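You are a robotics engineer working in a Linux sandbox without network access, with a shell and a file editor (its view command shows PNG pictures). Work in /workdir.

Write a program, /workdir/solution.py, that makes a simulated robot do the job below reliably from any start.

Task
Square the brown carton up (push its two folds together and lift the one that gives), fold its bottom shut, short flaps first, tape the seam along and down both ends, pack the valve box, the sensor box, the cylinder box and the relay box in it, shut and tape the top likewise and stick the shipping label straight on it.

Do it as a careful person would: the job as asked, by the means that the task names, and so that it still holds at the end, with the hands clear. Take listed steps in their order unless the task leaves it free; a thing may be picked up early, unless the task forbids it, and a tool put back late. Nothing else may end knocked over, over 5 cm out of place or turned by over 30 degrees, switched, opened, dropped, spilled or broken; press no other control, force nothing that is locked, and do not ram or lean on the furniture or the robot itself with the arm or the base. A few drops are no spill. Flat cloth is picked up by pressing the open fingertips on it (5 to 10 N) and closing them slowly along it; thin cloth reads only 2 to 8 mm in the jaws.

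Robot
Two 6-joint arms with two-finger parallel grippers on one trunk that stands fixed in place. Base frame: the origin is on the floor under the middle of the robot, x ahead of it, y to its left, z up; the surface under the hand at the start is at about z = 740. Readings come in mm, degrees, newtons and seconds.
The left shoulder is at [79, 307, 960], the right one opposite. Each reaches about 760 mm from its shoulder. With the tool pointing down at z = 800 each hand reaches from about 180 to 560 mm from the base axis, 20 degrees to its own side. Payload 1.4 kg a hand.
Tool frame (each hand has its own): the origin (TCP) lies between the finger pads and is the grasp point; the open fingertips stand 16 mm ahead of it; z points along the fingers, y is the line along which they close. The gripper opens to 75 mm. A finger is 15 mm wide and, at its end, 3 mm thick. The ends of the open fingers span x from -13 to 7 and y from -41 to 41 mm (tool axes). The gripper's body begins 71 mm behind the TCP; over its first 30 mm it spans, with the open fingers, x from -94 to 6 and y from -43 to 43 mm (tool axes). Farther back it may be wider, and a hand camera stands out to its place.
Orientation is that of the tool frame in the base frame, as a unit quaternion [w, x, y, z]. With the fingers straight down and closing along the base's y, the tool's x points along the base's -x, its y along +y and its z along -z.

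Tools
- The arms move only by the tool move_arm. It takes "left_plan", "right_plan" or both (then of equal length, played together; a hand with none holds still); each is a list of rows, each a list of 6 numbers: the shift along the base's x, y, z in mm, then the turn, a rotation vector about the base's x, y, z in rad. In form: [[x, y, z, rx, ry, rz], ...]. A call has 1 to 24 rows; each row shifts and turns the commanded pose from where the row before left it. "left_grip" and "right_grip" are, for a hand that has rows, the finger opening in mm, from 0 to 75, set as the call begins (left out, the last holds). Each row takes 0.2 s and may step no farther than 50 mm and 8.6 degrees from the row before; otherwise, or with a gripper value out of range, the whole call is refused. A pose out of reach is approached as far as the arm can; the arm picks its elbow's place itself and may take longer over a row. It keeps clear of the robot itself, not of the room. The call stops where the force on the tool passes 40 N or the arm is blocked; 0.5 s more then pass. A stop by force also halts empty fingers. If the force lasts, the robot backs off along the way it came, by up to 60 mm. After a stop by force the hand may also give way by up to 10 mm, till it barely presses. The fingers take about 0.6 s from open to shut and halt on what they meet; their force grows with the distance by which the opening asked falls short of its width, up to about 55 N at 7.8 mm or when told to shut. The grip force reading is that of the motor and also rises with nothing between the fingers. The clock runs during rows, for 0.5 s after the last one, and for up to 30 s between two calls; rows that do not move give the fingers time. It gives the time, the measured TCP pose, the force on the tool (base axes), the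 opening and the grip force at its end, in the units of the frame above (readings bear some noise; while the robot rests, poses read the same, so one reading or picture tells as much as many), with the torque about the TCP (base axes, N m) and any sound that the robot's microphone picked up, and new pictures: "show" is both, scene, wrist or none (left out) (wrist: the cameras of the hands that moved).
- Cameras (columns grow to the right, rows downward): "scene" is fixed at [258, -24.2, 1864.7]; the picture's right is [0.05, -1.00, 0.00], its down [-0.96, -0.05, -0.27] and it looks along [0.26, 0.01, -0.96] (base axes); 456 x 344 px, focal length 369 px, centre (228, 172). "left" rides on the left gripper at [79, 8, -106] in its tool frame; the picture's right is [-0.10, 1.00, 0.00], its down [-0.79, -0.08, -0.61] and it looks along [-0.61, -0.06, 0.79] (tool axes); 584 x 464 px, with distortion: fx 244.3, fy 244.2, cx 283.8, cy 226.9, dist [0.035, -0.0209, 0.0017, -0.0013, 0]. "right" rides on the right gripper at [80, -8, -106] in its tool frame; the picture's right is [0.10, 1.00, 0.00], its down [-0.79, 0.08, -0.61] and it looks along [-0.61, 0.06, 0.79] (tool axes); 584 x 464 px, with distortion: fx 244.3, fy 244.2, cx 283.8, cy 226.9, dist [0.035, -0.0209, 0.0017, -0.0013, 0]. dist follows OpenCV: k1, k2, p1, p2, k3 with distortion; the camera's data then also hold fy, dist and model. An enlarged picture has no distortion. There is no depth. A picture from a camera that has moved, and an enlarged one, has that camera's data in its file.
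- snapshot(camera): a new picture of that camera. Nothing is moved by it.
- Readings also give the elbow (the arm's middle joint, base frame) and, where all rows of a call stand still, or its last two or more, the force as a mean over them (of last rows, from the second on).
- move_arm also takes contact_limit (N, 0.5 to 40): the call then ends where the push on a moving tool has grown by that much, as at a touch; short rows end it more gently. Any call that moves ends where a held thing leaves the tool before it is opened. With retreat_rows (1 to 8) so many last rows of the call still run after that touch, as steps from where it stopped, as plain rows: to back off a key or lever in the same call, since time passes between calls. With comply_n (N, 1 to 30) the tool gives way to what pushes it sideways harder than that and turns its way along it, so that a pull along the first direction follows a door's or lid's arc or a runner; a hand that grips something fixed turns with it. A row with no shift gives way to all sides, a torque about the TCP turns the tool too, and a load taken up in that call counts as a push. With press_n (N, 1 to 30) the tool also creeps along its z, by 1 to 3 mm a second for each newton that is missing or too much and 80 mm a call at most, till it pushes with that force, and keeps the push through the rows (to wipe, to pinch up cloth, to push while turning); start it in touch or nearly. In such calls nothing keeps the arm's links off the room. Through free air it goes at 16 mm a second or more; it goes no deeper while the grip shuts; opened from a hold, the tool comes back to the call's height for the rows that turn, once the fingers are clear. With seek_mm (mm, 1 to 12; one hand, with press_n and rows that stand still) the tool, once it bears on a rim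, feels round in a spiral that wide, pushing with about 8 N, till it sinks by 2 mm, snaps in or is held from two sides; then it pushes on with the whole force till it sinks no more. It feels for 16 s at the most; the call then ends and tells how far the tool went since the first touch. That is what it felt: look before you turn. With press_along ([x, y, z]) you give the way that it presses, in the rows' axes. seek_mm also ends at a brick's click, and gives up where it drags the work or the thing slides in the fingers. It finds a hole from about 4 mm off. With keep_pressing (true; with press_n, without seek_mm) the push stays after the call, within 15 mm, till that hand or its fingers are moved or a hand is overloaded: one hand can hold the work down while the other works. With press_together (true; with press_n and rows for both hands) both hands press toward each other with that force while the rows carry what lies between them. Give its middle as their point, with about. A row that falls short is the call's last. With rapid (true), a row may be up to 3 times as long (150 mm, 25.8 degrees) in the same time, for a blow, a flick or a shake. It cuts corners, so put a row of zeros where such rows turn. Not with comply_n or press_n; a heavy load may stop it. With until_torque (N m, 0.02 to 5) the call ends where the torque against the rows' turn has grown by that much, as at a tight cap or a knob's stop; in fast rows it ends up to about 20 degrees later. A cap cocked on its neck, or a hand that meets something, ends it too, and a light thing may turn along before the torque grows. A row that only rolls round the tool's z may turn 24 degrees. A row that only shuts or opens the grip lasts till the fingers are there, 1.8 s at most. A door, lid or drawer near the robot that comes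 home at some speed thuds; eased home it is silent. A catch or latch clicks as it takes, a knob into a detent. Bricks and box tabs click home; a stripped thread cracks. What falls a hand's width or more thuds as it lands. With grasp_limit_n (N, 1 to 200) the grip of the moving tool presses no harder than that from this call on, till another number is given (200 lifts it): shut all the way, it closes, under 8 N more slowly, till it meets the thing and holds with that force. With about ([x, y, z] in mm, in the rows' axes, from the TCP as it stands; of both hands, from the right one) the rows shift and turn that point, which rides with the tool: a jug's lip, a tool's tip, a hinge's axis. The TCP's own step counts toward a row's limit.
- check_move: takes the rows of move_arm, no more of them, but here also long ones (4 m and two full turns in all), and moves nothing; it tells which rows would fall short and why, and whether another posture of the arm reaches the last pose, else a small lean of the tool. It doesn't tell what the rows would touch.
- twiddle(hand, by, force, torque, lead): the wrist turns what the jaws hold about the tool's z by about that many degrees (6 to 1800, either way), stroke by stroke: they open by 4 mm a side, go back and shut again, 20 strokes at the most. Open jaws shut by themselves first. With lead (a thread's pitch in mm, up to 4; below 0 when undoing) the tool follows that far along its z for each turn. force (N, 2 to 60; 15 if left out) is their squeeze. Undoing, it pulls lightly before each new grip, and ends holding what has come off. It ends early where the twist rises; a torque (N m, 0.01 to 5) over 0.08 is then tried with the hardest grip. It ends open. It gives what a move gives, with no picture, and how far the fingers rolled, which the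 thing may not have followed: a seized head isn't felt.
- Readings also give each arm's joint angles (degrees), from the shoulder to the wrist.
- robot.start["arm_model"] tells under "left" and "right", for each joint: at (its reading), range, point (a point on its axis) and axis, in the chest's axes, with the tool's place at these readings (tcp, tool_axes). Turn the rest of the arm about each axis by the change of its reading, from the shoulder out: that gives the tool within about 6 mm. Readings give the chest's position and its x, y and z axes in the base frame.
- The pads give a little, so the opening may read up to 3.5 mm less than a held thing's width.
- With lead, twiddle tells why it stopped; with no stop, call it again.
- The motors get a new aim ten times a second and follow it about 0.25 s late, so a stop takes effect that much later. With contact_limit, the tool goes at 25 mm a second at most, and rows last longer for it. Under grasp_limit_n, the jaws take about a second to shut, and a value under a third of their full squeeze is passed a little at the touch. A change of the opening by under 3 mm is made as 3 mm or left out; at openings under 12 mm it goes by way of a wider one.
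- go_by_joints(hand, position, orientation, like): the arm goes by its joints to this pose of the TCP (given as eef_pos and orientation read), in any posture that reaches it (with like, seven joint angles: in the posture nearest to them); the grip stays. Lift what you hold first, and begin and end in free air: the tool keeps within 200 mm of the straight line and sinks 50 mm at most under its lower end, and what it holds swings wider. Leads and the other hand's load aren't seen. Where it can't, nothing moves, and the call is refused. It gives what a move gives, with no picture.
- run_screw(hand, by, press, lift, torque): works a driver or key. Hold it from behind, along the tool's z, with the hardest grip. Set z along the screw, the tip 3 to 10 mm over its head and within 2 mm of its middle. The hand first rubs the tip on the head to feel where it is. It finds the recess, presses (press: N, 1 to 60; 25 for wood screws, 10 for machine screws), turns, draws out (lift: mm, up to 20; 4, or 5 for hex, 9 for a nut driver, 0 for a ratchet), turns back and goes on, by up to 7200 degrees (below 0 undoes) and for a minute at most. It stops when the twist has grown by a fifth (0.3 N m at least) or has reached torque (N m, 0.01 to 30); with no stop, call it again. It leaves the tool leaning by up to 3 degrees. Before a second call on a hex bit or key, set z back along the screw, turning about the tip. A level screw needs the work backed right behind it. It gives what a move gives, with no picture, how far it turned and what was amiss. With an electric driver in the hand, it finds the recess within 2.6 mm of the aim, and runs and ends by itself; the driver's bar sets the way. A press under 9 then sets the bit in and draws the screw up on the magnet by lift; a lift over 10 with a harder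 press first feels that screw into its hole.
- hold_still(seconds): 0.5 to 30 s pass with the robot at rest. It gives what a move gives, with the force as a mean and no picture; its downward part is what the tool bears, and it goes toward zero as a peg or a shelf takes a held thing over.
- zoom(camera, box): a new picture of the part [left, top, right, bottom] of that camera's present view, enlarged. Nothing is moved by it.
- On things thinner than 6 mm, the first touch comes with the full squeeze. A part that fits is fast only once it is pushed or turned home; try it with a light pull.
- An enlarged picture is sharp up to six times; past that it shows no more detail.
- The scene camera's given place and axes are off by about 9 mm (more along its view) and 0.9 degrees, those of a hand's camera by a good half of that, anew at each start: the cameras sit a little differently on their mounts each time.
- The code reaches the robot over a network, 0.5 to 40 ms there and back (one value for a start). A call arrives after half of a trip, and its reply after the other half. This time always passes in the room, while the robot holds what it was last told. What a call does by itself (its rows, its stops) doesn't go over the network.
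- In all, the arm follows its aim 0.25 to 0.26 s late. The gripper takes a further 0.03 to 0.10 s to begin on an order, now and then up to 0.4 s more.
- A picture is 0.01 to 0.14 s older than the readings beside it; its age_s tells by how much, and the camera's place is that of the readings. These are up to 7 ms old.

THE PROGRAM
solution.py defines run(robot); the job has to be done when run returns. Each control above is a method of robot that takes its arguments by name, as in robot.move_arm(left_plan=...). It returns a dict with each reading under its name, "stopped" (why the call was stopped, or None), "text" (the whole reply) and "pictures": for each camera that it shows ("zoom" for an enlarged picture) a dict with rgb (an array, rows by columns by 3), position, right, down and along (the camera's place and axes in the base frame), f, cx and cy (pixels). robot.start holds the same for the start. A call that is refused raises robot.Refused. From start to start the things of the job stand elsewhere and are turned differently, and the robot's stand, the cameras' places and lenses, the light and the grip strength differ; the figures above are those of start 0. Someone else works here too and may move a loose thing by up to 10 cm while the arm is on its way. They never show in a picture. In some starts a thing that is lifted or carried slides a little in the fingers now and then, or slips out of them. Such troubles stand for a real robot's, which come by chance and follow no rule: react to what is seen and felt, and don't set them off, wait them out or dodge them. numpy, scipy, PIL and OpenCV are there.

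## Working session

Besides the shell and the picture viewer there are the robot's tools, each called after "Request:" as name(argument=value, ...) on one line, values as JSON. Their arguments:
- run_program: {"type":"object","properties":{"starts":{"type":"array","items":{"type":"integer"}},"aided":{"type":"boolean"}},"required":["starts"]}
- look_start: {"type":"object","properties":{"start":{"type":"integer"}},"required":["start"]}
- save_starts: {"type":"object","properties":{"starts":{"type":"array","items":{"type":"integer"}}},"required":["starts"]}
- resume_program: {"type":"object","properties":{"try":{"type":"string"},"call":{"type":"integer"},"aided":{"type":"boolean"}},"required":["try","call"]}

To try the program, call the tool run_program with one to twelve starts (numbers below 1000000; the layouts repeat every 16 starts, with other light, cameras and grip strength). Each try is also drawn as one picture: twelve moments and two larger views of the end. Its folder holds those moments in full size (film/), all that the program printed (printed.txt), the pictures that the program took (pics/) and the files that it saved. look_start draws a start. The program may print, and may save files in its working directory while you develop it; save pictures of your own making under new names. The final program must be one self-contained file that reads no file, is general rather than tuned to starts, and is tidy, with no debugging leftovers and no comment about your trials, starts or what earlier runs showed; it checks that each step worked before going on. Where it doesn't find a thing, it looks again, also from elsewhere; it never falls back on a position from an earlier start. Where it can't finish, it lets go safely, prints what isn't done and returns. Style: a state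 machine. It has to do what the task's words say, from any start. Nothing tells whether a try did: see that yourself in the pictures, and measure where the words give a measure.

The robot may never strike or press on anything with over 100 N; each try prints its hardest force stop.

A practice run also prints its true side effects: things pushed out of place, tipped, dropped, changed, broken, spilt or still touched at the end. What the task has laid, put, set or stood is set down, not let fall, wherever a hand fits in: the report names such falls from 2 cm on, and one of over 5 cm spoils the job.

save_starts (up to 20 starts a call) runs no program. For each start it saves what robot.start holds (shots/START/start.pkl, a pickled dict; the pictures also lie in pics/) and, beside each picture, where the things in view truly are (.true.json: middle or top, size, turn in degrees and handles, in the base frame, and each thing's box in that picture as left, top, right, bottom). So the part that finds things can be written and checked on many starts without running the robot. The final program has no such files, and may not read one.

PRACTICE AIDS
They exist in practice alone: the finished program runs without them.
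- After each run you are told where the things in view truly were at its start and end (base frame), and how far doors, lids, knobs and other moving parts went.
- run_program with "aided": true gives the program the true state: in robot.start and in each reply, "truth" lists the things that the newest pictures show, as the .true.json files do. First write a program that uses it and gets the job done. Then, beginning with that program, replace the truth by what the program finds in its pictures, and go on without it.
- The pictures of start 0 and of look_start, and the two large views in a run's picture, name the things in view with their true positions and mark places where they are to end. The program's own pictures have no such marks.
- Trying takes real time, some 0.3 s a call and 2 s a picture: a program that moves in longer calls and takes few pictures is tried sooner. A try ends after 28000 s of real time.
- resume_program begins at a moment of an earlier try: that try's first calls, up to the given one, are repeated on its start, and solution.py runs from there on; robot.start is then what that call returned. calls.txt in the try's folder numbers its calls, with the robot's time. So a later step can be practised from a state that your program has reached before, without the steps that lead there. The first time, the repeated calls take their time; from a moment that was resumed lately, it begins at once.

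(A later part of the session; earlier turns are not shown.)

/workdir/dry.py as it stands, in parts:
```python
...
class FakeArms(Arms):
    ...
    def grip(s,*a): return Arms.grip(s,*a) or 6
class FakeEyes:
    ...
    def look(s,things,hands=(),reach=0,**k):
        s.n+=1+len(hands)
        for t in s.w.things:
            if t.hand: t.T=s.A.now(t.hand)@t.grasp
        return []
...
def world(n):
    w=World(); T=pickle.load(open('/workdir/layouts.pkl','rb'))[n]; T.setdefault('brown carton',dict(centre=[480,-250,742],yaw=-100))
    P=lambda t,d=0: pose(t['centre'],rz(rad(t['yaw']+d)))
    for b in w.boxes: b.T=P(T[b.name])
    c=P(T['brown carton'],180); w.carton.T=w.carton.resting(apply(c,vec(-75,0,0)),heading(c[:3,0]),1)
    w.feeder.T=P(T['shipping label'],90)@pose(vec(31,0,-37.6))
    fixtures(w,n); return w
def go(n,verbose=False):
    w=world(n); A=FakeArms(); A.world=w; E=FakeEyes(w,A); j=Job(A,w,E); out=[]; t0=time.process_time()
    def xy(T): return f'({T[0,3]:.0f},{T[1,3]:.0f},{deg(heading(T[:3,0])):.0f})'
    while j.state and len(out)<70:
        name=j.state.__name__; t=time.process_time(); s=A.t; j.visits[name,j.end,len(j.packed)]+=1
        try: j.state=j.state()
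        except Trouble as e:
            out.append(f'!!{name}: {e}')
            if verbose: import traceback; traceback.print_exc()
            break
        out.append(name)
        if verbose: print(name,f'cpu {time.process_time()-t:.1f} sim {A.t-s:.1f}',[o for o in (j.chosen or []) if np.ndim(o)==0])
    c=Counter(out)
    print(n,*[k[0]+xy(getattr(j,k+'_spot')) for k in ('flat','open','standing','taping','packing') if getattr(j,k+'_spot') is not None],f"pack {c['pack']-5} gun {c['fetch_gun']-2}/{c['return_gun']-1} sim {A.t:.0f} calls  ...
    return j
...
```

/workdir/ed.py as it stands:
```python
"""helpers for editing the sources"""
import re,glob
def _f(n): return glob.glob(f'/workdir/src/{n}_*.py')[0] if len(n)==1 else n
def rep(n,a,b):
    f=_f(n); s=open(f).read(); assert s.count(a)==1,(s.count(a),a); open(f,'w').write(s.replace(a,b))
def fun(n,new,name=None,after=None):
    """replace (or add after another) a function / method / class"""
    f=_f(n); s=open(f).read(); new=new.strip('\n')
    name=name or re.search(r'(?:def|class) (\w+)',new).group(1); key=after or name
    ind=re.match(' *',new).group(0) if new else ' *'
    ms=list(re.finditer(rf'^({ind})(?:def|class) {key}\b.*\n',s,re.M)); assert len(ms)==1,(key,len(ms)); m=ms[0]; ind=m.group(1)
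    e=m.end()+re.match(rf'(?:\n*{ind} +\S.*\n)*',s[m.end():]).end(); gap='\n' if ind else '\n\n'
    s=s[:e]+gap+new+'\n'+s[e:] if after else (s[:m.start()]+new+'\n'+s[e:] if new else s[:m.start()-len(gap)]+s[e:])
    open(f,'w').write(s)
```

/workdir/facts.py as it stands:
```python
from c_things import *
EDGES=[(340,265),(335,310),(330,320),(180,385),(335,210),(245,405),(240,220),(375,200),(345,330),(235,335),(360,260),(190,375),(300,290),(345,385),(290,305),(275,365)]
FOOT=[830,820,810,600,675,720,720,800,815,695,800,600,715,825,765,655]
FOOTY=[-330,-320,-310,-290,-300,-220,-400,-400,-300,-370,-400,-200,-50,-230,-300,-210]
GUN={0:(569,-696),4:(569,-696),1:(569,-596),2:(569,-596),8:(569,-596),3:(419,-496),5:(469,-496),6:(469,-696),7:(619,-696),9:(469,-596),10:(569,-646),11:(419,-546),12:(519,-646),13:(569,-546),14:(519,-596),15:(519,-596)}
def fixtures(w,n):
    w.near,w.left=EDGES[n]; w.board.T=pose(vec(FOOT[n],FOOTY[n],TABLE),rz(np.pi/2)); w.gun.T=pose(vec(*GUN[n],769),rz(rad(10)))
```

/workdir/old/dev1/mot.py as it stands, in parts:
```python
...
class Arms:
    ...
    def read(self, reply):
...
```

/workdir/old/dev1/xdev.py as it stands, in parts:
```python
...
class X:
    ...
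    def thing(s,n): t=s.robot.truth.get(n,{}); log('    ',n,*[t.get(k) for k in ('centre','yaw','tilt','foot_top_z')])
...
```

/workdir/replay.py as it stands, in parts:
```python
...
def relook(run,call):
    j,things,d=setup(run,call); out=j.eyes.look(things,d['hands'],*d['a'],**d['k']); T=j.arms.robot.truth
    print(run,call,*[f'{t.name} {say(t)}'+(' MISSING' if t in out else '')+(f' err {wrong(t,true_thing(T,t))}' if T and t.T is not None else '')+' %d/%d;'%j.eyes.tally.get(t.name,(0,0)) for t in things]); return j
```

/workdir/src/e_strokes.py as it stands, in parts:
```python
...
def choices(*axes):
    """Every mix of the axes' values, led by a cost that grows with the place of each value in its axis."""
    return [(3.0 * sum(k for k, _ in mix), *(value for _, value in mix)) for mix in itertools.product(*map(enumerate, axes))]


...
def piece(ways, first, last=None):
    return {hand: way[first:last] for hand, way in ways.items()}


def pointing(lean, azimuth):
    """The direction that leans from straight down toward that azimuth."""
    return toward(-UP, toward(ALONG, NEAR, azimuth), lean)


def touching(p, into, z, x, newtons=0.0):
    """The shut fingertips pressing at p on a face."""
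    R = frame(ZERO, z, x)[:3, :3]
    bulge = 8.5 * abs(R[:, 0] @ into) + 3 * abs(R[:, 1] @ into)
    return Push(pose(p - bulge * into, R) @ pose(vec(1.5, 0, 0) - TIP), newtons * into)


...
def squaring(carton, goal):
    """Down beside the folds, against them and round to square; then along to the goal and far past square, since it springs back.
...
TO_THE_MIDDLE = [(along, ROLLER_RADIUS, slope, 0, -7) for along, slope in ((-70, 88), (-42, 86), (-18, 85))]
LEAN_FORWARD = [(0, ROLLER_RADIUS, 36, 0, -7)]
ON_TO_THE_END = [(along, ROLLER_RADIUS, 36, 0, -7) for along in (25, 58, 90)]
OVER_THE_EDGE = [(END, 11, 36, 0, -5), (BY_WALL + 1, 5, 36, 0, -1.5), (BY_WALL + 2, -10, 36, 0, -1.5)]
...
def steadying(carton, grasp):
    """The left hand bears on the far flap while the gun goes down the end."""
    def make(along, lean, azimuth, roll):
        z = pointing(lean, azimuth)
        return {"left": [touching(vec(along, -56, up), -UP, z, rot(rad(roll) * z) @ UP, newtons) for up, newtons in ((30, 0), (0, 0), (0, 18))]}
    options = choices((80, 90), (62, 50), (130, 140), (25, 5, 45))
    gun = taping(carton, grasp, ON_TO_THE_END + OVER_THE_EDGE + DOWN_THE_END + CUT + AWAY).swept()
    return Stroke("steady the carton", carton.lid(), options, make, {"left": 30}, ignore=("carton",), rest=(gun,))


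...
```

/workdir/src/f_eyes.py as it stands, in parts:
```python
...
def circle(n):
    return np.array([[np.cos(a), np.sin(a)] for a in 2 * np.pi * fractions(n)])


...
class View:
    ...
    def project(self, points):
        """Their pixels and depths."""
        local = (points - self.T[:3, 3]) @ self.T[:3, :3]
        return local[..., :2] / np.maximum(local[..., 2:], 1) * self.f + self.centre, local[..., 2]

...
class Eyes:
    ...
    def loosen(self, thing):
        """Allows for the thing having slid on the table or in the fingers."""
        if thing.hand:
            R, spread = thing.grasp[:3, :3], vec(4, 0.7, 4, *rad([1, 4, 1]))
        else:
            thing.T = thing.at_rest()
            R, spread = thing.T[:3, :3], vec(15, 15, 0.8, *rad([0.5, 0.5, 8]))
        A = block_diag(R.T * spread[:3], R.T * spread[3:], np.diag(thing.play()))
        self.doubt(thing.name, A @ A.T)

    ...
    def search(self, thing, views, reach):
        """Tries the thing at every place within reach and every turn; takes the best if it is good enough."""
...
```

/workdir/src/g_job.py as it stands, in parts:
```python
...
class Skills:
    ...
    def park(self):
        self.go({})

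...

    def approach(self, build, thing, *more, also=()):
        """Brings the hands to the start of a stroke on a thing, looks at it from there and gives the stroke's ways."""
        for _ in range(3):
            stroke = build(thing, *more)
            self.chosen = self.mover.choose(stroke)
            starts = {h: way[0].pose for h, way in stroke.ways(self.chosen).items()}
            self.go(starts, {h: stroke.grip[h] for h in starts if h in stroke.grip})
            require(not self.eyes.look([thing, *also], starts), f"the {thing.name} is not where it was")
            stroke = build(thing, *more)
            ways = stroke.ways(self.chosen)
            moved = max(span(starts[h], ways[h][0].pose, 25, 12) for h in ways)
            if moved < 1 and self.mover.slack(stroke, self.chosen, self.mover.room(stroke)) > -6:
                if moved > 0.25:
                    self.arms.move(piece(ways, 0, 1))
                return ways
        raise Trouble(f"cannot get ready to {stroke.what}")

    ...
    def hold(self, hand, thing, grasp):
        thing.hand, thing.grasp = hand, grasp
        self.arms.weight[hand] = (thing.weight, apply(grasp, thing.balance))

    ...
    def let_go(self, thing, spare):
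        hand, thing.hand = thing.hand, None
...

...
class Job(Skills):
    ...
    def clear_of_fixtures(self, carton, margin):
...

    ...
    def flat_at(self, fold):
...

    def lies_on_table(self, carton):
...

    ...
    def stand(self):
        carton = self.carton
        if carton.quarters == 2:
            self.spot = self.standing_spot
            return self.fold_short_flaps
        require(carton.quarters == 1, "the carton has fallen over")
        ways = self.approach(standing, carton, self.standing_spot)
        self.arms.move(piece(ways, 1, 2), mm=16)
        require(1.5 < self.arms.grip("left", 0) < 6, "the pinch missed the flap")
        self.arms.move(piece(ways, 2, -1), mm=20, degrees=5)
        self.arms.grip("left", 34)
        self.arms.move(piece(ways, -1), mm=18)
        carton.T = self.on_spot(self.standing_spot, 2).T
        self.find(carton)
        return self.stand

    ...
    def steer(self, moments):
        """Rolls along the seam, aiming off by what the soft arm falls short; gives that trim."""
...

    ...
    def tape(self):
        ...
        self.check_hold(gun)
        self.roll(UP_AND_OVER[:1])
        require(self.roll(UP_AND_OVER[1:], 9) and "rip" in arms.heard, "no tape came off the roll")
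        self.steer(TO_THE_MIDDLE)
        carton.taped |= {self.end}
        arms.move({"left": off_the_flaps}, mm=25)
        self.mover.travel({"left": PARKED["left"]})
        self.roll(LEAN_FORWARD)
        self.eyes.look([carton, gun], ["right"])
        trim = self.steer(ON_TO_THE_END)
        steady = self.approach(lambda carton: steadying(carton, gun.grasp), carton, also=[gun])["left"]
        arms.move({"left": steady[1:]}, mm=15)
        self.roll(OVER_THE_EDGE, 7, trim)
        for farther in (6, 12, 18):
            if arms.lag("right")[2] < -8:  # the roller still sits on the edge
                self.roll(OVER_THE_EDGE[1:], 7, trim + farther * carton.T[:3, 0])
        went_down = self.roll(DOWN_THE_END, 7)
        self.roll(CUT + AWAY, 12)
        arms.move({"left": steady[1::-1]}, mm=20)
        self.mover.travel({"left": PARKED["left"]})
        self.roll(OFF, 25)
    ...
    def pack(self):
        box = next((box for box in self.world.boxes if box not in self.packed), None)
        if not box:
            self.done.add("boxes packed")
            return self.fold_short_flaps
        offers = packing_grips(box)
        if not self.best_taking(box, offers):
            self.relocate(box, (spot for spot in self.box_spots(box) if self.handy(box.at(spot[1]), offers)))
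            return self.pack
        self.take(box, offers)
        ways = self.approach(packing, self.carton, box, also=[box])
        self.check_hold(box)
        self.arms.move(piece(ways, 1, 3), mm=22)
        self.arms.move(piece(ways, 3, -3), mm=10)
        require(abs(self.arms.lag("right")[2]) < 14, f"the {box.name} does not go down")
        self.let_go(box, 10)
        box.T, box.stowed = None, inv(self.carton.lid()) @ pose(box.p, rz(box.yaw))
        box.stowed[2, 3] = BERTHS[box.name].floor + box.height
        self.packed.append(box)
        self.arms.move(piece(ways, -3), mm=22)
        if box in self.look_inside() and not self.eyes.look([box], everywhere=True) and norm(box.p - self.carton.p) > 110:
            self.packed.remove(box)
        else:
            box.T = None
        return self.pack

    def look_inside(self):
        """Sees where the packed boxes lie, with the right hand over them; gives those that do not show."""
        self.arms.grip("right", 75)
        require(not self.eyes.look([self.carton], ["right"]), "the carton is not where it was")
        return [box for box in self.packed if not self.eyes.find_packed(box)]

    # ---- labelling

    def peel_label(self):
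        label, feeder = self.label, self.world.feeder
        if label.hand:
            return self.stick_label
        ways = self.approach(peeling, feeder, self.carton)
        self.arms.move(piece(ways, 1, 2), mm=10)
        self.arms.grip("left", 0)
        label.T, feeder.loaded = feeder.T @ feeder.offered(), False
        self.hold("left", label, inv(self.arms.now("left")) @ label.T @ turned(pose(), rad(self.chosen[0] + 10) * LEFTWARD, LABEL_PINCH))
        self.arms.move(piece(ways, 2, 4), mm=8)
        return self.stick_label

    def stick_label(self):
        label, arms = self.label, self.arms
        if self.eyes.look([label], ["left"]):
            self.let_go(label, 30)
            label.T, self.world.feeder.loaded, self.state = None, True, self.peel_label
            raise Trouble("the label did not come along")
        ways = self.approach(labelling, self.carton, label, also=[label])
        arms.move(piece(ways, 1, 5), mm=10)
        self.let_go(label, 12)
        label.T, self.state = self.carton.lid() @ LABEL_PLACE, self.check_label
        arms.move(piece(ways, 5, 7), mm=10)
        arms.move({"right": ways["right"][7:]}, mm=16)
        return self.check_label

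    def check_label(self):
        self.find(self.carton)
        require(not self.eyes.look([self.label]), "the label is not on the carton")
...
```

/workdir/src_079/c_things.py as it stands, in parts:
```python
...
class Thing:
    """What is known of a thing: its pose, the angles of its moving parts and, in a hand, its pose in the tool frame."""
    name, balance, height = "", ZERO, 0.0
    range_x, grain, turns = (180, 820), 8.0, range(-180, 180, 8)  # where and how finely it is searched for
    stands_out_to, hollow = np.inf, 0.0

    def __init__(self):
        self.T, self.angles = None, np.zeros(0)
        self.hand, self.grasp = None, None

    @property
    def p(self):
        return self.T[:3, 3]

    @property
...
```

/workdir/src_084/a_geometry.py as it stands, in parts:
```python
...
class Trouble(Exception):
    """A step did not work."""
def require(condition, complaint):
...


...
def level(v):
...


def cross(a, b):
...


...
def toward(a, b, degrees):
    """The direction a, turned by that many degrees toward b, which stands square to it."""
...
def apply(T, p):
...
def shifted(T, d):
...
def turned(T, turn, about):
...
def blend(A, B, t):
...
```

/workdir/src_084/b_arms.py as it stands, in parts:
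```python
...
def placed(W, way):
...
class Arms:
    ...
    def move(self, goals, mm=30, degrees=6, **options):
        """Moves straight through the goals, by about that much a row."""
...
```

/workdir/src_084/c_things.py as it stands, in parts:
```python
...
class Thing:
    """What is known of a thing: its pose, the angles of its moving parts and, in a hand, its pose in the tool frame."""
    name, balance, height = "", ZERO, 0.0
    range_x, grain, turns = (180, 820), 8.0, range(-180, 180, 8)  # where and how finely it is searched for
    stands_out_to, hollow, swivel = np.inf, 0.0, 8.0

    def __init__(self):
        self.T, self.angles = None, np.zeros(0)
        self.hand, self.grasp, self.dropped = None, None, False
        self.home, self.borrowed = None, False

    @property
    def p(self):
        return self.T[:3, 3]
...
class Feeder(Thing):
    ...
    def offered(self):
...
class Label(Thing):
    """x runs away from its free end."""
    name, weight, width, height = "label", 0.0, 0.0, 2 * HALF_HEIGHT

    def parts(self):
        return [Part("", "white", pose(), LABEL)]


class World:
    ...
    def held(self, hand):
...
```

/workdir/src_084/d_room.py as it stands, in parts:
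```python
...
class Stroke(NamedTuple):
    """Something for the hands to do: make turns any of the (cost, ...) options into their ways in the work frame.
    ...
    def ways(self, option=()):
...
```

```bash
cd /workdir && cat > t.py <<'E'
from ed import *
fun('g','''
    def good_for_squaring(self, fold, ease):
        flat = self.flat_at(fold)
        on_the_way = [self.carton.at(blend(self.carton.T, flat.T, t)) for t in (0.35, 0.7, 1)]
        return (self.lies_on_table(flat) and all(self.clear_of_fixtures(c, -4 - ease) for c in on_the_way)
                and self.mover.can(squaring(flat, self.open_spot), 10 - ease, LOOSE))
''')
rep('g','''        self.arms.move(piece(ways, 2, -1), mm=20, degrees=5)
        self.arms.grip("left", 34)
''','''        self.arms.move(piece(ways, 2, -1), mm=20, degrees=5)
        if norm(self.arms.lag("left")) > 30:
            self.arms.move({"left": ways["left"][-3:0:-1]}, mm=20, degrees=5)
            raise Trouble("the carton caught on something")
        self.arms.grip("left", 34)
''')
rep('e','''LEAN_FORWARD = [(0, ROLLER_RADIUS, 36, 0, -7)]
ON_TO_THE_END = [(along, ROLLER_RADIUS, 36, 0, -7) for along in (25, 58, 90)]''','''LEAN_FORWARD = [(along, ROLLER_RADIUS, 36, 0, -7) for along in (0, 25)]
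ON_TO_THE_END = [(along, ROLLER_RADIUS, 36, 0, -7) for along in (32, 60, 90)]''')
rep('e','options = choices((80, 90), (62, 50)','options = choices((80, 65, 90), (62, 50)')
rep('g','''        self.eyes.look([carton, gun], ["right"])
        trim = self.steer(ON_TO_THE_END)
        steady = self.approach(lambda carton: steadying(carton, gun.grasp), carton, also=[gun])["left"]
        arms.move({"left": steady[1:]}, mm=15)
''','''        steady = self.approach(lambda carton: steadying(carton, gun.grasp), carton, held=[gun])["left"]
        arms.move({"left": steady[1:]}, mm=15)
        trim = self.steer(ON_TO_THE_END)
''')
rep('g','def approach(self, build, thing, *more, also=()):','def approach(self, build, thing, *more, held=()):')
rep('g','''            require(not self.eyes.look([thing, *also], starts), f"the {thing.name} is not where it was")''','''            cameras = [h for h in SIDE if h in starts or self.world.held(h) in held]
            require(not self.eyes.look([thing, *held], cameras), f"the {thing.name} is not where it was")''')
rep('g','also=[box]','held=[box]'); rep('g','also=[label]','held=[label]')
E
./py t.py; for r in 084_start0 084_start11 079_start1; do echo $r; sed -n '/peel_label/,$p' runs/$r/log.txt | grep -v " travel \| drive " | cut -c1-230 | head -30; done
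```

```text
084_start0
== [523] peel_label t802 wall730 pics129
   [524] approach t805 L lag[-1. -2. -1.] F[ 0. -0. -0.] g30.0  | (445,-156,792) y125 roll0 sq87 lb98 rb93 fb91 bb91 lt100 rt101 ft90 bt90
      search feeder 0.52 (700,-42,777) y4
      reconsider feeder 0.68 same 
   [527] look l cpu1.2 feeder (701,-41,778) y0 err [ 5.  -1.4  0.5] [-0.1 -0.2  0.1] 151/223;
   [528] peel_label t809 L lag[-1. -1. -1.] F[ 0. -0. -0.] g30.0  
   [529] grip t810 L lag[-2. -0. -4.] F[-1.  0. -0.] g0.2  
   [530] peel_label t812 L lag[ 1. -0.  7.] F[-3.  2.  1.] g0.2  
== [530] stick_label t812 wall738 pics131
      reconsider label 0.57 same 
      refuted tape gun 0/24
      search tape gun 0.02 None
   [533] look l cpu3.8 label (650,-26,854) y2 err [11.1 -1.6 -8.2] [-0.  -0.   3.8] 44/78;
!! stick_label: no clear way to lay the label
   [534] back_off t818 L lag[ 0. -1.  1.] F[ 1. -1. -0.] g0.2 R lag[-0.  0.  0.] F[-0.  0.  0.] g74.9  | (445,-156,792) y125 roll-0 sq87 lb98 rb93 fb90 bb91 lt100 rt101 ft90 bt90
   [535] back_off t819 L lag[1. 0. 3.] F[-0.  0.  0.] g0.2  
      refuted label 61/111
   [539] look lr cpu0.9 carton (448,-158,793) y125 roll-0 sq88 lb98 rb93 fb91 bb91 lt94 rt93 ft91 bt90 err [ 3.  -2.   1.1] [ 0.1  0.  -0.1] 665/682;
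   [540] park t822 R lag[0. 1. 2.] F[0. 0. 1.] g74.9  | (445,-156,792) y125 roll-0 sq87 lb98 rb93 fb90 bb90 lt100 rt101 ft90 bt90
   [541] look  cpu0.2 tape gun (559,-638,769) y22 err ? 125/137;
   [542] park t823 R lag[-1. -1.  0.] F[-0. -0.  0.] g74.9  
   [543] look  cpu0.2 carton (449,-160,792) y125 roll0 sq88 lb98 rb93 fb91 bb91 lt94 rt93 ft91 bt90 err [ 4.  -3.8  0.2] [-0.   0.1 -0.3] 371/371;
== [543] stick_label t823 wall754 pics138
      reconsider label 0.65 same 
   [546] look l cpu3.5 label (628,-5,919) y3 err [10.7 -1.6 -7.6] [ 0.  -0.   4.6] 50/78;
!! stick_label: no clear way to lay the label
   [547] back_off t828 L lag[ 1. -0.  2.] F[ 1. -1. -0.] g0.2 R lag[-1.  0. -1.] F[-0. -0.  0.] g74.9  
   [548] back_off t830 L lag[ 1. -0.  2.] F[-0.  0. -0.] g0.2  
   [552] look lr cpu0.6 carton (449,-158,793) y125 roll-0 sq88 lb98 rb93 fb91 bb91 lt94 rt93 ft91 bt90 err [ 3.5 -2.4  0.8] [-0.1 -0.1 -0. ] 698/717;
   [553] park t832 R lag[-0.  2. -0.] F[0. 0. 1.] g74.9  | (445,-156,792) y125 roll0 sq87 lb98 rb93 fb91 bb90 lt100 rt101 ft90 bt90
084_start11
== [555] peel_label t856 wall786 pics145
   [556] approach t859 L lag[-3.  3. -1.] F[-3.  4.  0.] g31.0  | (449,-151,792) y124 roll-0 sq87 lb99 rb95 fb91 bb88 lt99 rt101 ft90 bt90
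      search feeder 0.47 (476,94,777) y-37
      reconsider feeder 0.69 same 
   [559] look l cpu1.1 feeder (477,95,778) y-26 err [-0.8 -0.4  0.6] [ 0.1  0.  -1.3] 160/233;
   [560] peel_label t862 L lag[-2.  3. -1.] F[-3.  4.  2.] g31.0  | (449,-151,792) y124 roll-0 sq87 lb90 rb95 fb90 bb88 lt99 rt101 ft90 bt90
   [561] grip t863 L lag[-3.  4. -5.] F[-3.  4. -2.] g0.8  
   [562] peel_label t866 L lag[1. 4. 0.] F[-3.  5.  2.] g0.3  
== [562] stick_label t866 wall795 pics147
      reconsider label 0.73 same 
      refuted feeder 76/155
      search feeder 0.36 (468,94,777) y-46
      refuted feeder 74/155
   [565] look l cpu4.6 label (429,129,864) y-24 err [ 1.1  0.1 -4.6] [ 0.  -0.   2.9] 51/70;
   [566] approach t876 R lag[3. 0. 1.] F[ 0.  0. -1.] g0.0 L lag[-0.  3. -1.] F[-0.  2.  1.] g0.3  | (449,-151,792) y124 roll-0 sq87 lb99 rb95 fb90 bb88 lt99 rt101 ft90 bt90
      reconsider label 0.73 same 
   [570] look lr cpu4.7 carton (447,-153,793) y125 roll-0 sq87 lb99 rb95 fb91 bb88 lt94 rt93 ft90 bt92 err [-1.8 -2.4  0.9] [0.2 0.1 0.3] 419/458; label (416,-174,884) y-54 err [-0.2 -1.1 -3. ] [ 0.  -0.   4.4] 67/93;
   [571] stick_label t886 L lag[-1.  2. -5.] F[-0.  1.  1.] g0.3 R lag[6. 2. 4.] F[-0.  0. -6.] g0.0  | (449,-151,792) y124 roll-0 sq87 lb99 rb95 fb91 bb88 lt99 rt101 ft90 bt90
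   [572] let_go t887 L lag[-1.  1. -4.] F[-0.  1.  1.] g12.3  
   [573] stick_label t890 L lag[ 0.  2. -0.] F[0. 2. 2.] g12.3 R lag[7. 2. 5.] F[-0. -0. -5.] g0.0  
   [575] stick_label t897 R lag[ 2. -0. -0.] F[ 1.  0. -1.] g0.0  
== [575] check_label t897 wall836 pics152
   [576] park t899 L lag[ 1.  3. -3.] F[-0.  1. -5.] g12.3 R lag[ 2. -1.  1.] F[ 1. -0.  3.] g0.0  | ?
   [577] look  cpu0.2 carton (448,-152,792) y125 roll0 sq87 lb99 rb95 fb91 bb88 lt94 rt93 ft90 bt92 err ? 335/336;
   [578] look  cpu0.2 label (412,-179,845) y-58 err [ 0.2 -1.5 -0.1] [-0.  -0.1  0.4] 50/50;
!! all done
== [578] end t899 wall839 pics154
079_start1
== [530] peel_label t737 wall621 pics131
   [531] approach t741 L lag[ 4. -5.  6.] F[ 2. -1.  0.] g29.7  | (453,-144,792) y122 roll-0 sq87 lb86 rb89 fb91 bb86 lt100 rt99 ft90 bt90
      refuted cylinder box 1/19
      search cylinder box 0.25 None
   [534] look l cpu0.4 feeder (691,-4,778) y-10 err [ -5.1 -13.9   0.7] [  0.   -0.1 -10.2] 140/234;
   [535] peel_label t744 L lag[-1. -1. -2.] F[-2.  1.  1.] g29.7  | (453,-144,792) y122 roll-0 sq87 lb86 rb89 fb90 bb86 lt100 rt99 ft90 bt90
   [536] grip t745 L lag[-1.  0. -4.] F[ 1. -0. -0.] g0.3  
   [537] peel_label t747 L lag[ 1. -1.  5.] F[ 0. -0.  1.] g0.3  
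== [537] stick_label t747 wall629 pics133
      refuted feeder 72/151
      search feeder 0.35 (708,6,777) y-102
      refuted feeder 73/139
   [540] look l cpu0.9 label (640,17,859) y-0 err [ 4.  -7.2 -3.6] [-0.  -0.   1.9] 50/73;
   [541] approach t754 R lag[ 1. -4. -0.] F[ 0. -1.  2.] g0.0 L lag[ 0. -2.  1.] F[ 0. -1. -0.] g0.3  | (453,-144,792) y122 roll-0 sq87 lb90 rb89 fb90 bb86 lt100 rt99 ft90 bt90
   [545] look lr cpu0.4 carton (449,-152,793) y121 roll0 sq87 lb86 rb89 fb91 bb86 lt85 rt88 ft86 bt89 err [-3.9 -7.3  1. ] [-0.4  0.  -0.9] 388/398; label (411,-163,885) y-58 err [-4.1 -5.7  0.6] [-0.  -0.   2.2] 69/93;
   [546] approach t756 L lag[-0. -1.  1.] F[-0. -0.  0.] g0.3 R lag[-1. -3. -2.] F[ 1. -0.  0.] g0.0  | (453,-144,792) y122 roll-0 sq87 lb86 rb90 fb91 bb86 lt100 rt99 ft90 bt90
   [547] stick_label t760 L lag[-1. -2. -2.] F[ 0. -1. -0.] g0.3 R lag[ 2. -2.  1.] F[ 0. -0. -5.] g0.0  
   [548] let_go t761 L lag[-0. -1. -1.] F[-0. -0. -0.] g12.3  
   [549] stick_label t764 L lag[ 1. -1.  0.] F[ 1. -1. -0.] g12.3 R lag[ 3. -3.  2.] F[ 0. -0. -5.] g0.0  
   [551] stick_label t770 R lag[-2. -5. -3.] F[ 1. -0. -0.] g0.0  
== [551] check_label t770 wall653 pics138
   [552] park t773 L lag[ 0. -1. -1.] F[ 0. -0. -0.] g12.3 R lag[-2. -6.  0.] F[-1. -1. -4.] g0.0  | ?
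      search carton 0.69 (444,-154,792) y121 roll0 sq87 lb86 rb89 fb91 bb86 lt85 rt88 ft48 bt48
   [553] look  cpu0.6 carton (450,-150,792) y121 roll-0 sq88 lb86 rb89 fb91 bb86 lt85 rt88 ft49 bt48 err ? 354/354;
   [554] look  cpu0.1 label (412,-172,845) y-61 err [-4.6 -5.2 -0.1] [ 0.  -0.  -1.1] 50/50;
!! all done
== [554] end t773 wall656 pics140
```

```bash
cd /workdir && cat pv.py replay.py | head -60; ./py pv.py 3 0.7 084_start0:527,532,533 084_start11:568,569,570
```

```text
"""pv.py cols scale run:call[,call..] ...: montage of chosen recorded pictures"""
import sys; from recview import *
ims=[]
for a in sys.argv[3:]:
    r,cs=a.split(':'); cs=[int(c) for c in cs.split(',')]
    for k,n,d in records(r):
        if k=='pic' and n in cs:
            im=cv2.imdecode(np.frombuffer(d['pic']['rgb'],np.uint8),1)[...,::-1].copy(); cv2.putText(im,f'{r} {n}',(5,25),0,.8,(0,255,255),2); ims.append(im)
sheet(ims,int(sys.argv[1]),float(sys.argv[2]))
"""replays a recorded look offline: j,views,d = setup(run,call)"""
import sys; sys.path[:0]=['/workdir/src','/workdir']
from harness import *
class Fake:
    class Refused(Exception): pass
    def __init__(s,pics): s.pics=pics; s.job=None
    def nxt(s):
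        d=s.pics.pop(0); p=dict(d['pic']); p['rgb']=cv2.imdecode(np.frombuffer(p['rgb'],np.uint8),1); return {'pictures':{d['key']:p}}
    def snapshot(s,camera): return s.nxt()
    def zoom(s,camera,box): return s.nxt()
    def hold_still(s,seconds): return s.after or s.job.arms.reply
def setup(run,call):
    """call: the number on the look's log line"""
    rs=list(records(f'/workdir/runs/{run}/rec.pkl'))
    e=[i for i,(k,n,d) in enumerate(rs) if k=='seen' and n==call][0]; b=max(i for i in range(e) if rs[i][0]=='look')
    R=Fake([d for k,n,d in rs[b:e] if k=='pic']); d=rs[b][2]; j=thaw(d['job'],R); R.job=j; j.eyes.unused=[]; R.after=rs[e][2].get('reply'); R.truth=rs[e][2]['truth']
    things=[t for n in d['things'] for t in j.world.things if t.name==n]
    return j,things,d
def relook(run,call):
    j,things,d=setup(run,call); out=j.eyes.look(things,d['hands'],*d['a'],**d['k']); T=j.arms.robot.truth
    print(run,call,*[f'{t.name} {say(t)}'+(' MISSING' if t in out else '')+(f' err {wrong(t,true_thing(T,t))}' if T and t.T is not None else '')+' %d/%d;'%j.eyes.tally.get(t.name,(0,0)) for t in things]); return j
```

View /workdir/v/a.png

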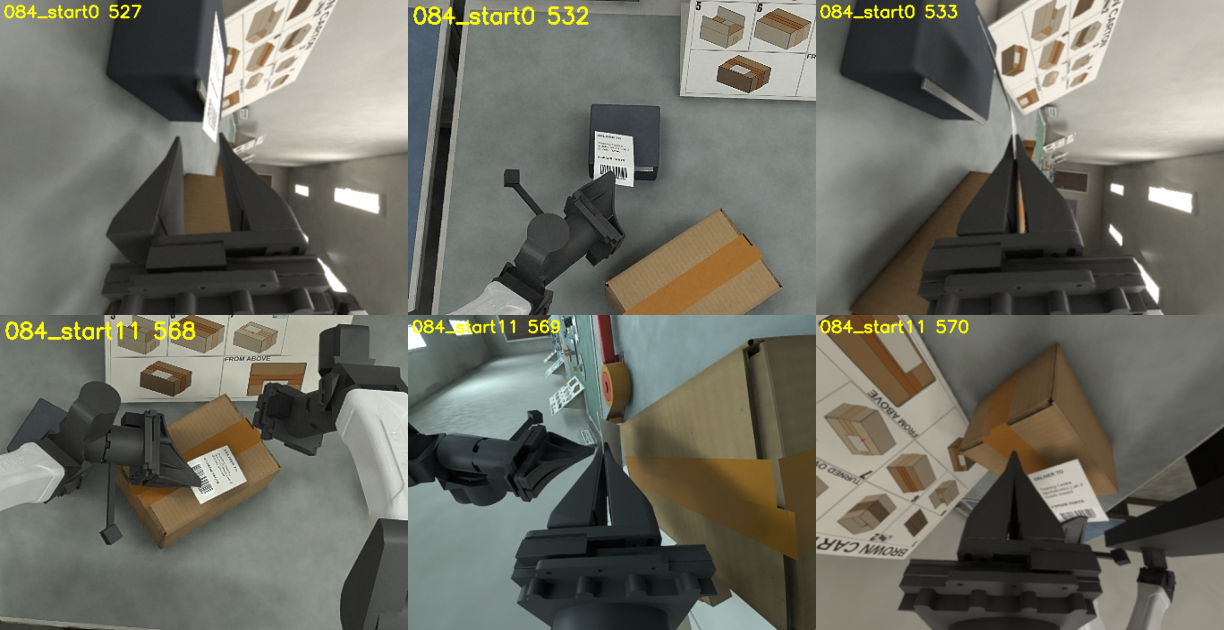

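```bash
cd /workdir && cat > t.py <<'E'
from ed import *
fun('e','''
def dab(along, height, aim, newtons=0):
    lean, azimuth, roll = aim
    return touching(vec(along, LABEL_PLACE[1, 3], height), -UP, pointing(lean, azimuth), toward(ALONG, NEAR, roll), newtons)


def labelling(carton, label):
    """The left hand lays the label, the right one presses its far end and the left slides out."""
    droop = Rotation.align_vectors([UP], [label.T[:3, 2]])[0].as_rotvec()
    laid = LABEL_PLACE @ inv(turned(label.T, droop, apply(label.T, LABEL_PINCH))) @ label.T @ inv(label.grasp)

    def make(*aim):
        left = [shifted(laid, vec(s, 0, z)) for s, z in ((-3, 55), (-3, 30), (0, 7), (0, 7), (0, 7), (30, 9))]
        return {"left": left, "right": [dab(s, z, aim) for s, z in ((-115, 45), (-100, 40), (-32, 25), (-32, 0))] + [dab(-32, 0, aim, 7)] * 2}
    return Stroke("lay the label", carton.lid(), choices((25, 35, 15), (-60, -30, -90), (135, 90, 180)), make, {"right": 0}, ignore=("carton",))


def dabbing(carton, aim):
    """The right hand's way from there, pressing the rest of the label down."""
    dabs = [dab(s, z, aim, newtons) for s in (-5, 20, 42) for z, newtons in ((15, 0), (0, 0), (0, 7), (15, 0))]
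    return placed(carton.lid(), [dab(-32, 15, aim), *dabs, dab(30, 50, aim)])
''',name='labelling')
fun('g','''
    def peel_label(self):
        label, feeder = self.label, self.world.feeder
        if label.hand:
            return self.stick_label
        ways = self.approach(peeling, feeder, self.carton)
        self.arms.move(piece(ways, 1, 2), mm=10)
        self.arms.grip("left", 0)
        tool = self.arms.now("left")
        droop = rad(self.chosen[0] + 8) * cross(UP, level(tool[:3, 2]))
        label.T, feeder.loaded = turned(feeder.T @ feeder.offered(), droop, self.arms.tip("left")), False
        self.hold("left", label, inv(tool) @ label.T)
        self.arms.move(piece(ways, 2, 4), mm=8)
        return self.stick_label
''')
fun('g','''
    def stick_label(self):
        label, arms = self.label, self.arms
        if self.eyes.look([label]):
            self.let_go(label, 30)
            label.T, self.world.feeder.loaded, self.state = None, True, self.peel_label
            raise Trouble("the label did not come along")
        ways = self.approach(labelling, self.carton, label, held=[label])
        arms.move(piece(ways, 1, 5), mm=10)
        self.let_go(label, 12)
        label.T, self.state = self.carton.lid() @ LABEL_PLACE, self.check_label
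        arms.move(piece(ways, 5), mm=10)
        self.park()
        arms.move({"right": dabbing(self.carton, self.chosen)}, mm=16)
        return self.check_label
''')
rep('c','''    stands_out_to, hollow, swivel = np.inf, 0.0, 8.0
''','''    stands_out_to, hollow = np.inf, 0.0
    swivel, flop = 8.0, 1.0  # by how many degrees it may turn between the fingers, and bend across them
''')
rep('c','''    name, weight, width, height = "label", 0.0, 0.0, 2 * HALF_HEIGHT''','''    name, weight, width, height, flop = "label", 0.0, 0.0, 2 * HALF_HEIGHT, 6.0''')
rep('f','vec(4, 0.7, 4, *rad([1, 4, 1]))','vec(4, 0.7, 4, *rad([thing.flop, 4, 1]))')
E
./py t.py; ./py -c "import scipy; print(scipy.__version__)"; time ./py dry.py
```

```text
1.16.1
1 f(450,-70,92) o(450,-70,92) s(430,-130,118) t(450,-150,128) p(440,-230,112) pack -5 gun -2/-1 sim 640 calls 225 pics 213 cpu 7 slide
0 f(450,-70,92) o(450,-70,92) s(430,-130,118) t(450,-150,128) p(440,-230,112) pack -5 gun -2/-1 sim 659 calls 234 pics 215 cpu 8 slide
2 f(450,-70,92) o(450,-70,92) s(430,-130,118) t(450,-150,128) p(440,-230,112) pack -5 gun -2/-1 sim 627 calls 216 pics 211 cpu 9 slide
4 f(375,-170,92) o(375,-170,92) s(420,-250,112) t(430,-170,128) p(430,-230,112) pack -5 gun -2/-1 sim 615 calls 225 pics 213 cpu 9 slide
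3 f(450,-30,76) o(450,-70,92) s(430,-130,118) t(430,-150,128) p(440,-230,112) pack -5 gun -2/-1 sim 619 calls 208 pics 209 cpu 17 slide
6 f(375,-150,92) o(375,-150,92) s(400,-210,118) t(430,-190,128) p(440,-230,112) pack -5 gun -2/-1 sim 635 calls 234 pics 215 cpu 9 slide
5 f(435,-50,84) o(450,-70,92) s(430,-130,118) t(450,-150,128) p(440,-230,112) pack -5 gun -2/-1 sim 625 calls 216 pics 211 cpu 15 slide
7 f(450,-130,92) o(450,-130,92) s(460,-130,118) t(460,-150,128) p(460,-230,112) pack -5 gun -2/-1 sim 604 calls 217 pics 211 cpu 7 slide
8 f(450,-70,92) o(450,-70,92) s(430,-130,118) t(450,-150,128) p(440,-230,112) pack -5 gun -2/-1 sim 653 calls 234 pics 215 cpu 8 slide
9 f(435,-70,92) o(435,-70,92) s(430,-130,118) t(450,-150,128) p(440,-230,112) pack -5 gun -2/-1 sim 650 calls 234 pics 215 cpu 9 slide
10 f(450,-70,92) o(450,-70,92) s(450,-130,118) t(450,-150,128) p(450,-230,112) pack -5 gun -2/-1 sim 657 calls 234 pics 215 cpu 8 slide
11 f(390,-90,84) o(405,-130,100) s(430,-150,118) t(430,-150,128) p(440,-230,112) pack -5 gun -2/-1 sim 599 calls 216 pics 211 cpu 21 slide
12 f(375,-190,92) o(375,-190,92) s(410,-230,112) t(430,-190,128) p(440,-230,120) pack -5 gun -2/-1 sim 617 calls 225 pics 213 cpu 19 slide
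13 f(450,-70,92) o(450,-70,92) s(430,-130,118) t(450,-150,128) p(440,-230,112) pack -5 gun -2/-1 sim 639 calls 225 pics 213 cpu 8 slide
14 f(435,-70,92) o(435,-70,92) s(430,-130,118) t(450,-150,128) p(440,-230,112) pack -5 gun -2/-1 sim 626 calls 216 pics 211 cpu 7 slide
15 f(450,-70,92) o(450,-70,92) s(430,-130,118) t(450,-150,128) p(440,-230,112) pack -5 gun -2/-1 sim 641 calls 225 pics 213 cpu 8 slide
real	1m28.142s
user	2m49.519s
sys	0m0.543s
```

```bash
cd /workdir && sed -i 's/j.visits\[name,j.end,len(j.packed)\]+=1/j.step=(name,j.end,len(j.packed)); j.visits[j.step]+=1/' dry.py && (./py dry.py > dry.out 2>&1 &) ; cat ctx; for r in 084_start5 084_start11; do grep -n '!!' runs/$r/log.txt | head; done; W=170 ./ctx 084_start5 16 1 1;  W=170 ./ctx 084_start11 16 1 1
```

```text
#!/bin/bash
# ctx run [before after nth]: the log round a mishap
n=$(./lg $1 | grep -n '^!!\|Traceback' | sed -n "${4:-1}p" | cut -d: -f1); ./lg $1 | sed -n "$((n-${2:-10}>0?n-${2:-10}:1)),$((n+${3:-2}))p" | cut -c1-${W:-190}
115:!! fold_long_flaps: a flap did not fold
202:!! check_tape: no clear way to look at an end
211:!! check_tape: no clear way to look at an end
219:!! check_tape: no clear way to look at an end
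25:!! slide: the valve box is not where it was
138:!! fold_long_flaps: a flap did not fold
180:!! fetch_gun: the arm was stopped (stopped in row 4 (right hand): the held thing left the tool; the commanded pose is now the measured one)
558:!! all done
 [102] approach t165 L lag[-2 -2 0] F[0 0 -1] g0.0 R lag[4 -1 3] F[-1 -1 2] g0.0 | (441,-151,866) y128 roll180 sq88 lb98 rb96
 refuted feeder 2/12
 search feeder 0.07 None
 [106] look lr cpu1.3 carton (443,-155,867) y128 roll180 sq87 lb91 rb93 err [1.9 -4.7 0.4] [0.1 0 -0.2] 402/402;
 [107] approach t168 L lag[0 -1 13] F[-1 1 1] g0.0 R lag[3 0 3] F[-1 -1 2] g0.0 
 [108] fold t169 L lag[-4 -2 6] F[-1 0 0] g0.0 R lag[2 -1 2] F[0 -1 1] g0.0 | (440,-152,868) y128 roll179 sq87 lb98 rb96
 [109] push t170 L lag[0 -2 9] F[-3 -2 0] g0.0 R lag[-1 0 1] F[3 2 0] g0.0 N3.5 got15 lever61 | (437,-152,868) y130 roll179 sq87 lb98 rb96 fb7 bb12
 [110] push t172 L lag[-6 -7 6] F[-4 -3 -1] g0.0 R lag[0 1 2] F[2 2 0] g0.0 N3.6 got21 lever61 | (436,-153,868) y130 roll179 sq88 lb98 rb96 fb7 bb16
 [111] push t172 L lag[-7 -7 3] F[-4 -4 -2] g0.0 R lag[1 1 3] F[3 2 1] g0.0 N4.7 got25 lever62 | (435,-154,868) y130 roll179 sq87 lb98 rb96 fb8 bb18
 [112] push t173 L lag[-7 -7 5] F[-4 -4 -3] g0.0 R lag[1 2 2] F[3 3 0] g0.0 N5.9 got29 lever59 | (433,-156,866) y129 roll180 sq88 lb98 rb96 fb9 bb20
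 [113] push t174 L lag[-8 -7 3] F[-6 -4 -4] g0.0 R lag[2 2 3] F[4 3 0] g0.0 N7.0 got32 lever59 | (433,-156,866) y129 roll180 sq88 lb98 rb96 fb10 bb24
 [114] push t174 L lag[-5 -6 3] F[-6 -5 -5] g0.0 R lag[2 2 3] F[4 3 1] g0.0 N8.4 got37 lever60 | (433,-156,866) y129 roll180 sq88 lb98 rb96 fb12 bb30
 [115] push t175 L lag[3 -2 10] F[-6 -3 -4] g0.0 R lag[3 2 3] F[4 3 0] g0.0 N9.4 got54 lever59 | (432,-155,866) y129 roll180 sq89 lb98 rb96 fb12 bb50
 [116] push t176 L lag[37 4 27] F[-1 -1 -4] g0.0 R lag[-4 0 1] F[1 1 2] g0.0 N9.3 got89 lever83 | (441,-146,869) y129 roll-178 sq89 lb98 rb96 bb63 bt3
 [117] fold t177 L lag[6 -4 11] F[1 0 0] g0.0 R lag[-5 0 0] F[-1 -1 1] g0.0 | (449,-142,866) y130 roll180 sq89 lb98 rb95 bb48
 [118] fold t179 L lag[1 2 -1] F[1 0 -1] g0.0 R lag[0 0 3] F[-1 -1 2] g0.0 | (449,-142,866) y130 roll180 sq89 lb98 rb95 bb42
!! fold_long_flaps: a flap did not fold
 [119] back_off t180 L lag[-1 0 -3] F[1 -1 -1] g0.0 R lag[0 0 0] F[0 0 0] g0.0 
 [2] look cpu4.6 carton (423,-194,746) y84 roll90 sq2 err ? 689/689; feeder (479,93,778) y-26 err [0.6 -1.7 0.6] [0.2 -0.1 -1.1] 163/188; valve box (247,-41,758) y92 err 
 search board 0.90 (610,-199,740) y96
 search tape gun 0.20 None
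 [3] look cpu0.7 tape gun ? MISSING 0/0;
 [4] find t11 R lag[-1 3 -2] F[0 0 -1] g75.0 | (424,-193,746) y85 roll90 sq2 
 search tape gun 0.42 (492,-546,769) y142
 search tape gun 0.43 (420,-546,769) y10
 reconsider tape gun 0.56 (492,-546,769) y142 -> (420,-546,769) y10 
 [7] look r cpu2.3 tape gun (418,-548,769) y10 err [-0.8 -1.8 0.2] [0 0 0.3] 177/214;
== [7] slide t12 wall30 pics4
 [8] approach t25 L lag[1 0 1] F[0 0 1] g75.0 R lag[0 -3 0] F[0 0 0] g75.0 
 search valve box 0.24 None
 reconsider valve box 0.34 same [42.5 22.5 18]
 refuted valve box 16/52
 search valve box 0.24 None
 [11] look l cpu1.2 valve box (247,-40,758) y92 MISSING err [-0.1 -0.3 0] [0 0 0.2] 0/0;
!! slide: the valve box is not where it was
 [12] back_off t28 L lag[-1 1 0] F[0 0 0] g75.0 R lag[1 -4 0] F[0 0 0] g75.0 
```

```bash
cd /workdir && W=170 ./ctx 084_start11 14 1 2; cat > t2.py <<'E'
import re,glob
for f in sorted(glob.glob('runs/084*/log.txt')):
    for sec in open(f).read().split('== ['):
        if 'fold_long_flaps' in sec.split('\n')[0]:
            out=[];last=0
            for l in sec.split('\n'):
                m=re.search(r'N([\d.]+) got(\d+) lever(\d+)',l)
                if m:
                    if float(m[1])==3.5 and out: break
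                    b=re.findall(r'(?:bb|bt)(-?\d+)',l); out.append(f'{m[1]}/{m[2]}/{m[3]}')
            print(f[9:16],*out,'!!' if '!!' in sec else '')
E
./py t2.py; ./py pv.py 3 0.7 084_start11:10,11
```

```text
 [118] approach t213 L lag[-1 1 2] F[-1 1 0] g0.0 R lag[0 -1 2] F[-1 -1 1] g0.0 
 [122] look lr cpu0.8 carton (441,-151,867) y128 roll180 sq87 lb97 rb93 err [-0.9 0.1 0.3] [0.3 0.1 0.1] 352/383;
 [123] approach t216 L lag[-3 0 4] F[0 0 -1] g0.0 R lag[2 -3 3] F[-1 -2 3] g0.0 
 [124] fold t217 L lag[-2 0 7] F[-1 1 1] g0.0 R lag[2 -2 3] F[-1 -1 3] g0.0 
 [125] push t218 L lag[-3 -1 10] F[-4 -2 0] g0.0 R lag[-2 -2 2] F[1 1 3] g0.0 N3.5 got13 lever61 | (440,-152,867) y128 roll179 sq87 lb99 rb98 fb6 bb8
 [126] push t219 L lag[-8 -6 7] F[-4 -3 -2] g0.0 R lag[-1 -2 2] F[2 1 3] g0.0 N3.8 got18 lever61 | (439,-153,867) y128 roll179 sq88 lb99 rb98 fb6 bb11
 [127] push t220 L lag[-9 -7 6] F[-5 -4 -2] g0.0 R lag[0 -2 2] F[2 1 3] g0.0 N4.9 got21 lever61 | (437,-154,866) y127 roll-180 sq89 lb99 rb98 fb8 bb13
 [128] push t221 L lag[-9 -6 5] F[-5 -4 -3] g0.0 R lag[1 -2 2] F[3 2 2] g0.0 N6.2 got25 lever61 | (436,-155,866) y126 roll-180 sq89 lb99 rb98 fb10 bb15
 [129] push t221 L lag[-6 -4 5] F[-6 -4 -3] g0.0 R lag[1 -1 2] F[4 3 2] g0.0 N7.4 got32 lever60 | (436,-155,866) y126 roll180 sq89 lb99 rb98 fb11 bb22
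 [130] push t222 L lag[-2 -2 5] F[-6 -3 -4] g0.0 R lag[2 -1 2] F[4 2 2] g0.0 N8.4 got42 lever62 | (436,-155,866) y126 roll-180 sq89 lb99 rb98 fb11 bb33
 [131] push t223 L lag[25 10 14] F[-4 0 -4] g0.0 R lag[-1 -2 1] F[2 1 3] g0.0 N9.0 got70 lever79 | (441,-151,866) y126 roll-180 sq89 lb99 rb98 fb7 bb71 bt5
 [132] push t224 L lag[27 -2 32] F[-1 1 -3] g0.0 R lag[-2 -3 -1] F[-2 -2 2] g0.0 N7.7 got104 lever76 | (466,-132,878) y127 roll-168 sq89 lb99 rb98 bb70 bt7
 [133] fold t225 L lag[2 2 -1] F[0 0 0] g0.0 R lag[0 -2 0] F[-1 -2 3] g0.0 
 [134] fold t228 L lag[0 2 2] F[0 0 0] g0.0 R lag[0 -3 -1] F[-1 -1 2] g0.0 | (438,-154,866) y127 roll180 sq89 lb99 rb98 bb35
!! fold_long_flaps: a flap did not fold
 [135] back_off t228 L lag[1 1 0] F[0 0 0] g0.0 R lag[1 -2 0] F[-1 -1 2] g0.0 
start0/ 3.5/15/61 3.7/20/61 4.8/24/60 6.0/26/59 7.3/32/59 8.3/46/61 8.5/66/64 8.1/90/73 7.3/91/70 
start0/ 3.5/12/58 3.9/16/60 5.1/21/58 6.2/24/59 7.5/31/58 8.4/46/60 8.5/69/63 7.8/89/60 7.4/91/55 
start10 3.5/13/61 3.8/18/61 4.9/22/61 6.1/26/60 7.3/31/60 8.5/43/61 8.7/68/72 7.9/91/72 7.2/91/68 
start11 3.5/13/61 3.8/18/61 4.9/21/61 6.2/25/61 7.4/32/60 8.4/42/62 9.0/70/79 7.7/104/76 !!
start11 3.5/30/73 2.1/43/66 2.4/51/62 3.2/58/61 4.1/65/59 5.0/74/59 5.7/84/56 6.3/89/62 6.8/90/61 
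start11 3.5/12/61 3.9/17/61 5.0/22/62 6.1/23/61 7.6/32/62 8.3/44/64 8.7/61/65 8.6/82/69 8.1/90/65 8.5/89/62 
start5/ 3.5/15/61 3.6/21/61 4.7/25/62 5.9/29/59 7.0/32/59 8.4/37/60 9.4/54/59 9.3/89/83 !!
start5/ 3.5/31/71 2.0/47/66 2.0/57/61 2.6/65/59 3.4/74/57 4.1/83/55 4.8/88/54 5.4/89/58 
start7/ 3.5/18/58 3.4/24/60 4.7/27/61 5.6/31/59 6.8/33/59 8.3/42/60 8.8/63/63 8.5/89/72 7.4/90/67 
start8/ 3.5/17/64 3.4/23/64 4.6/26/65 5.8/29/65 7.1/35/66 8.0/47/66 8.4/68/69 7.9/89/75 7.4/89/70 
```

View /workdir/v/a.png

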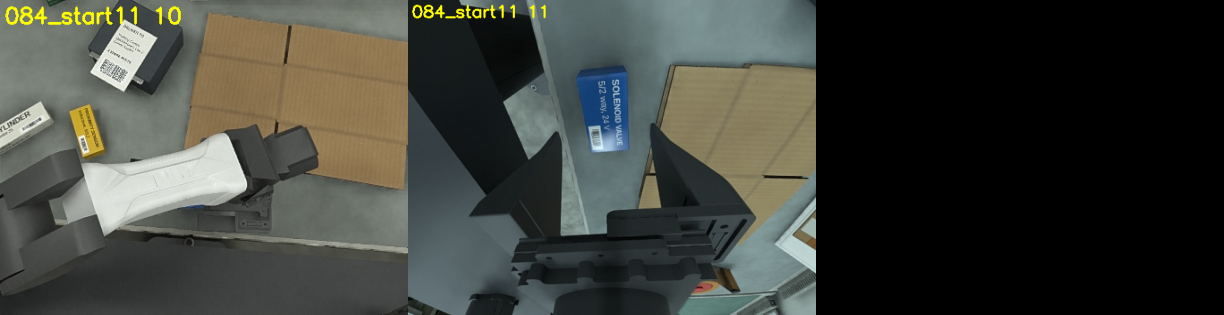

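```bash
cd /workdir && cat > t2.py <<'E'
from replay import *
j=relook('084_start11',11); v=j.eyes.latest['left']; print(j.eyes.greys)
im=np.hstack([np.clip(v.rgb*140,0,255),np.repeat(v.maps[COLOURS.index('blue')][...,None]*255,3,2)]).astype(np.uint8).copy()
for p in v.project(BARE_TABLE)[0]: cv2.circle(im,tuple(np.int32(np.clip(p,-9,583))),1,(255,0,0),-1)
cv2.imwrite('v/a.png',im[...,::-1])
E
./py t2.py; cat dry.out
```

```text
084_start11 11 valve box (247,-40,758) y92 MISSING err [-0.1 -0.3  0. ] [0.  0.  0.2] 0/0;
{'scene': array([120., 126., 118.]), 'right': array([122.8, 124. , 115. ]), 'left': array([120.9, 126.4, 114.6])}
1 f(450,-70,92) o(450,-70,92) s(430,-130,118) t(450,-150,128) p(440,-230,112) pack 4 gun 0/0 sim 630 calls 322 pics 127 cpu 12 check_label
0 f(450,-70,92) o(450,-70,92) s(430,-130,118) t(450,-150,128) p(440,-230,112) pack 3 gun 1/1 sim 662 calls 339 pics 132 cpu 12 check_label
```

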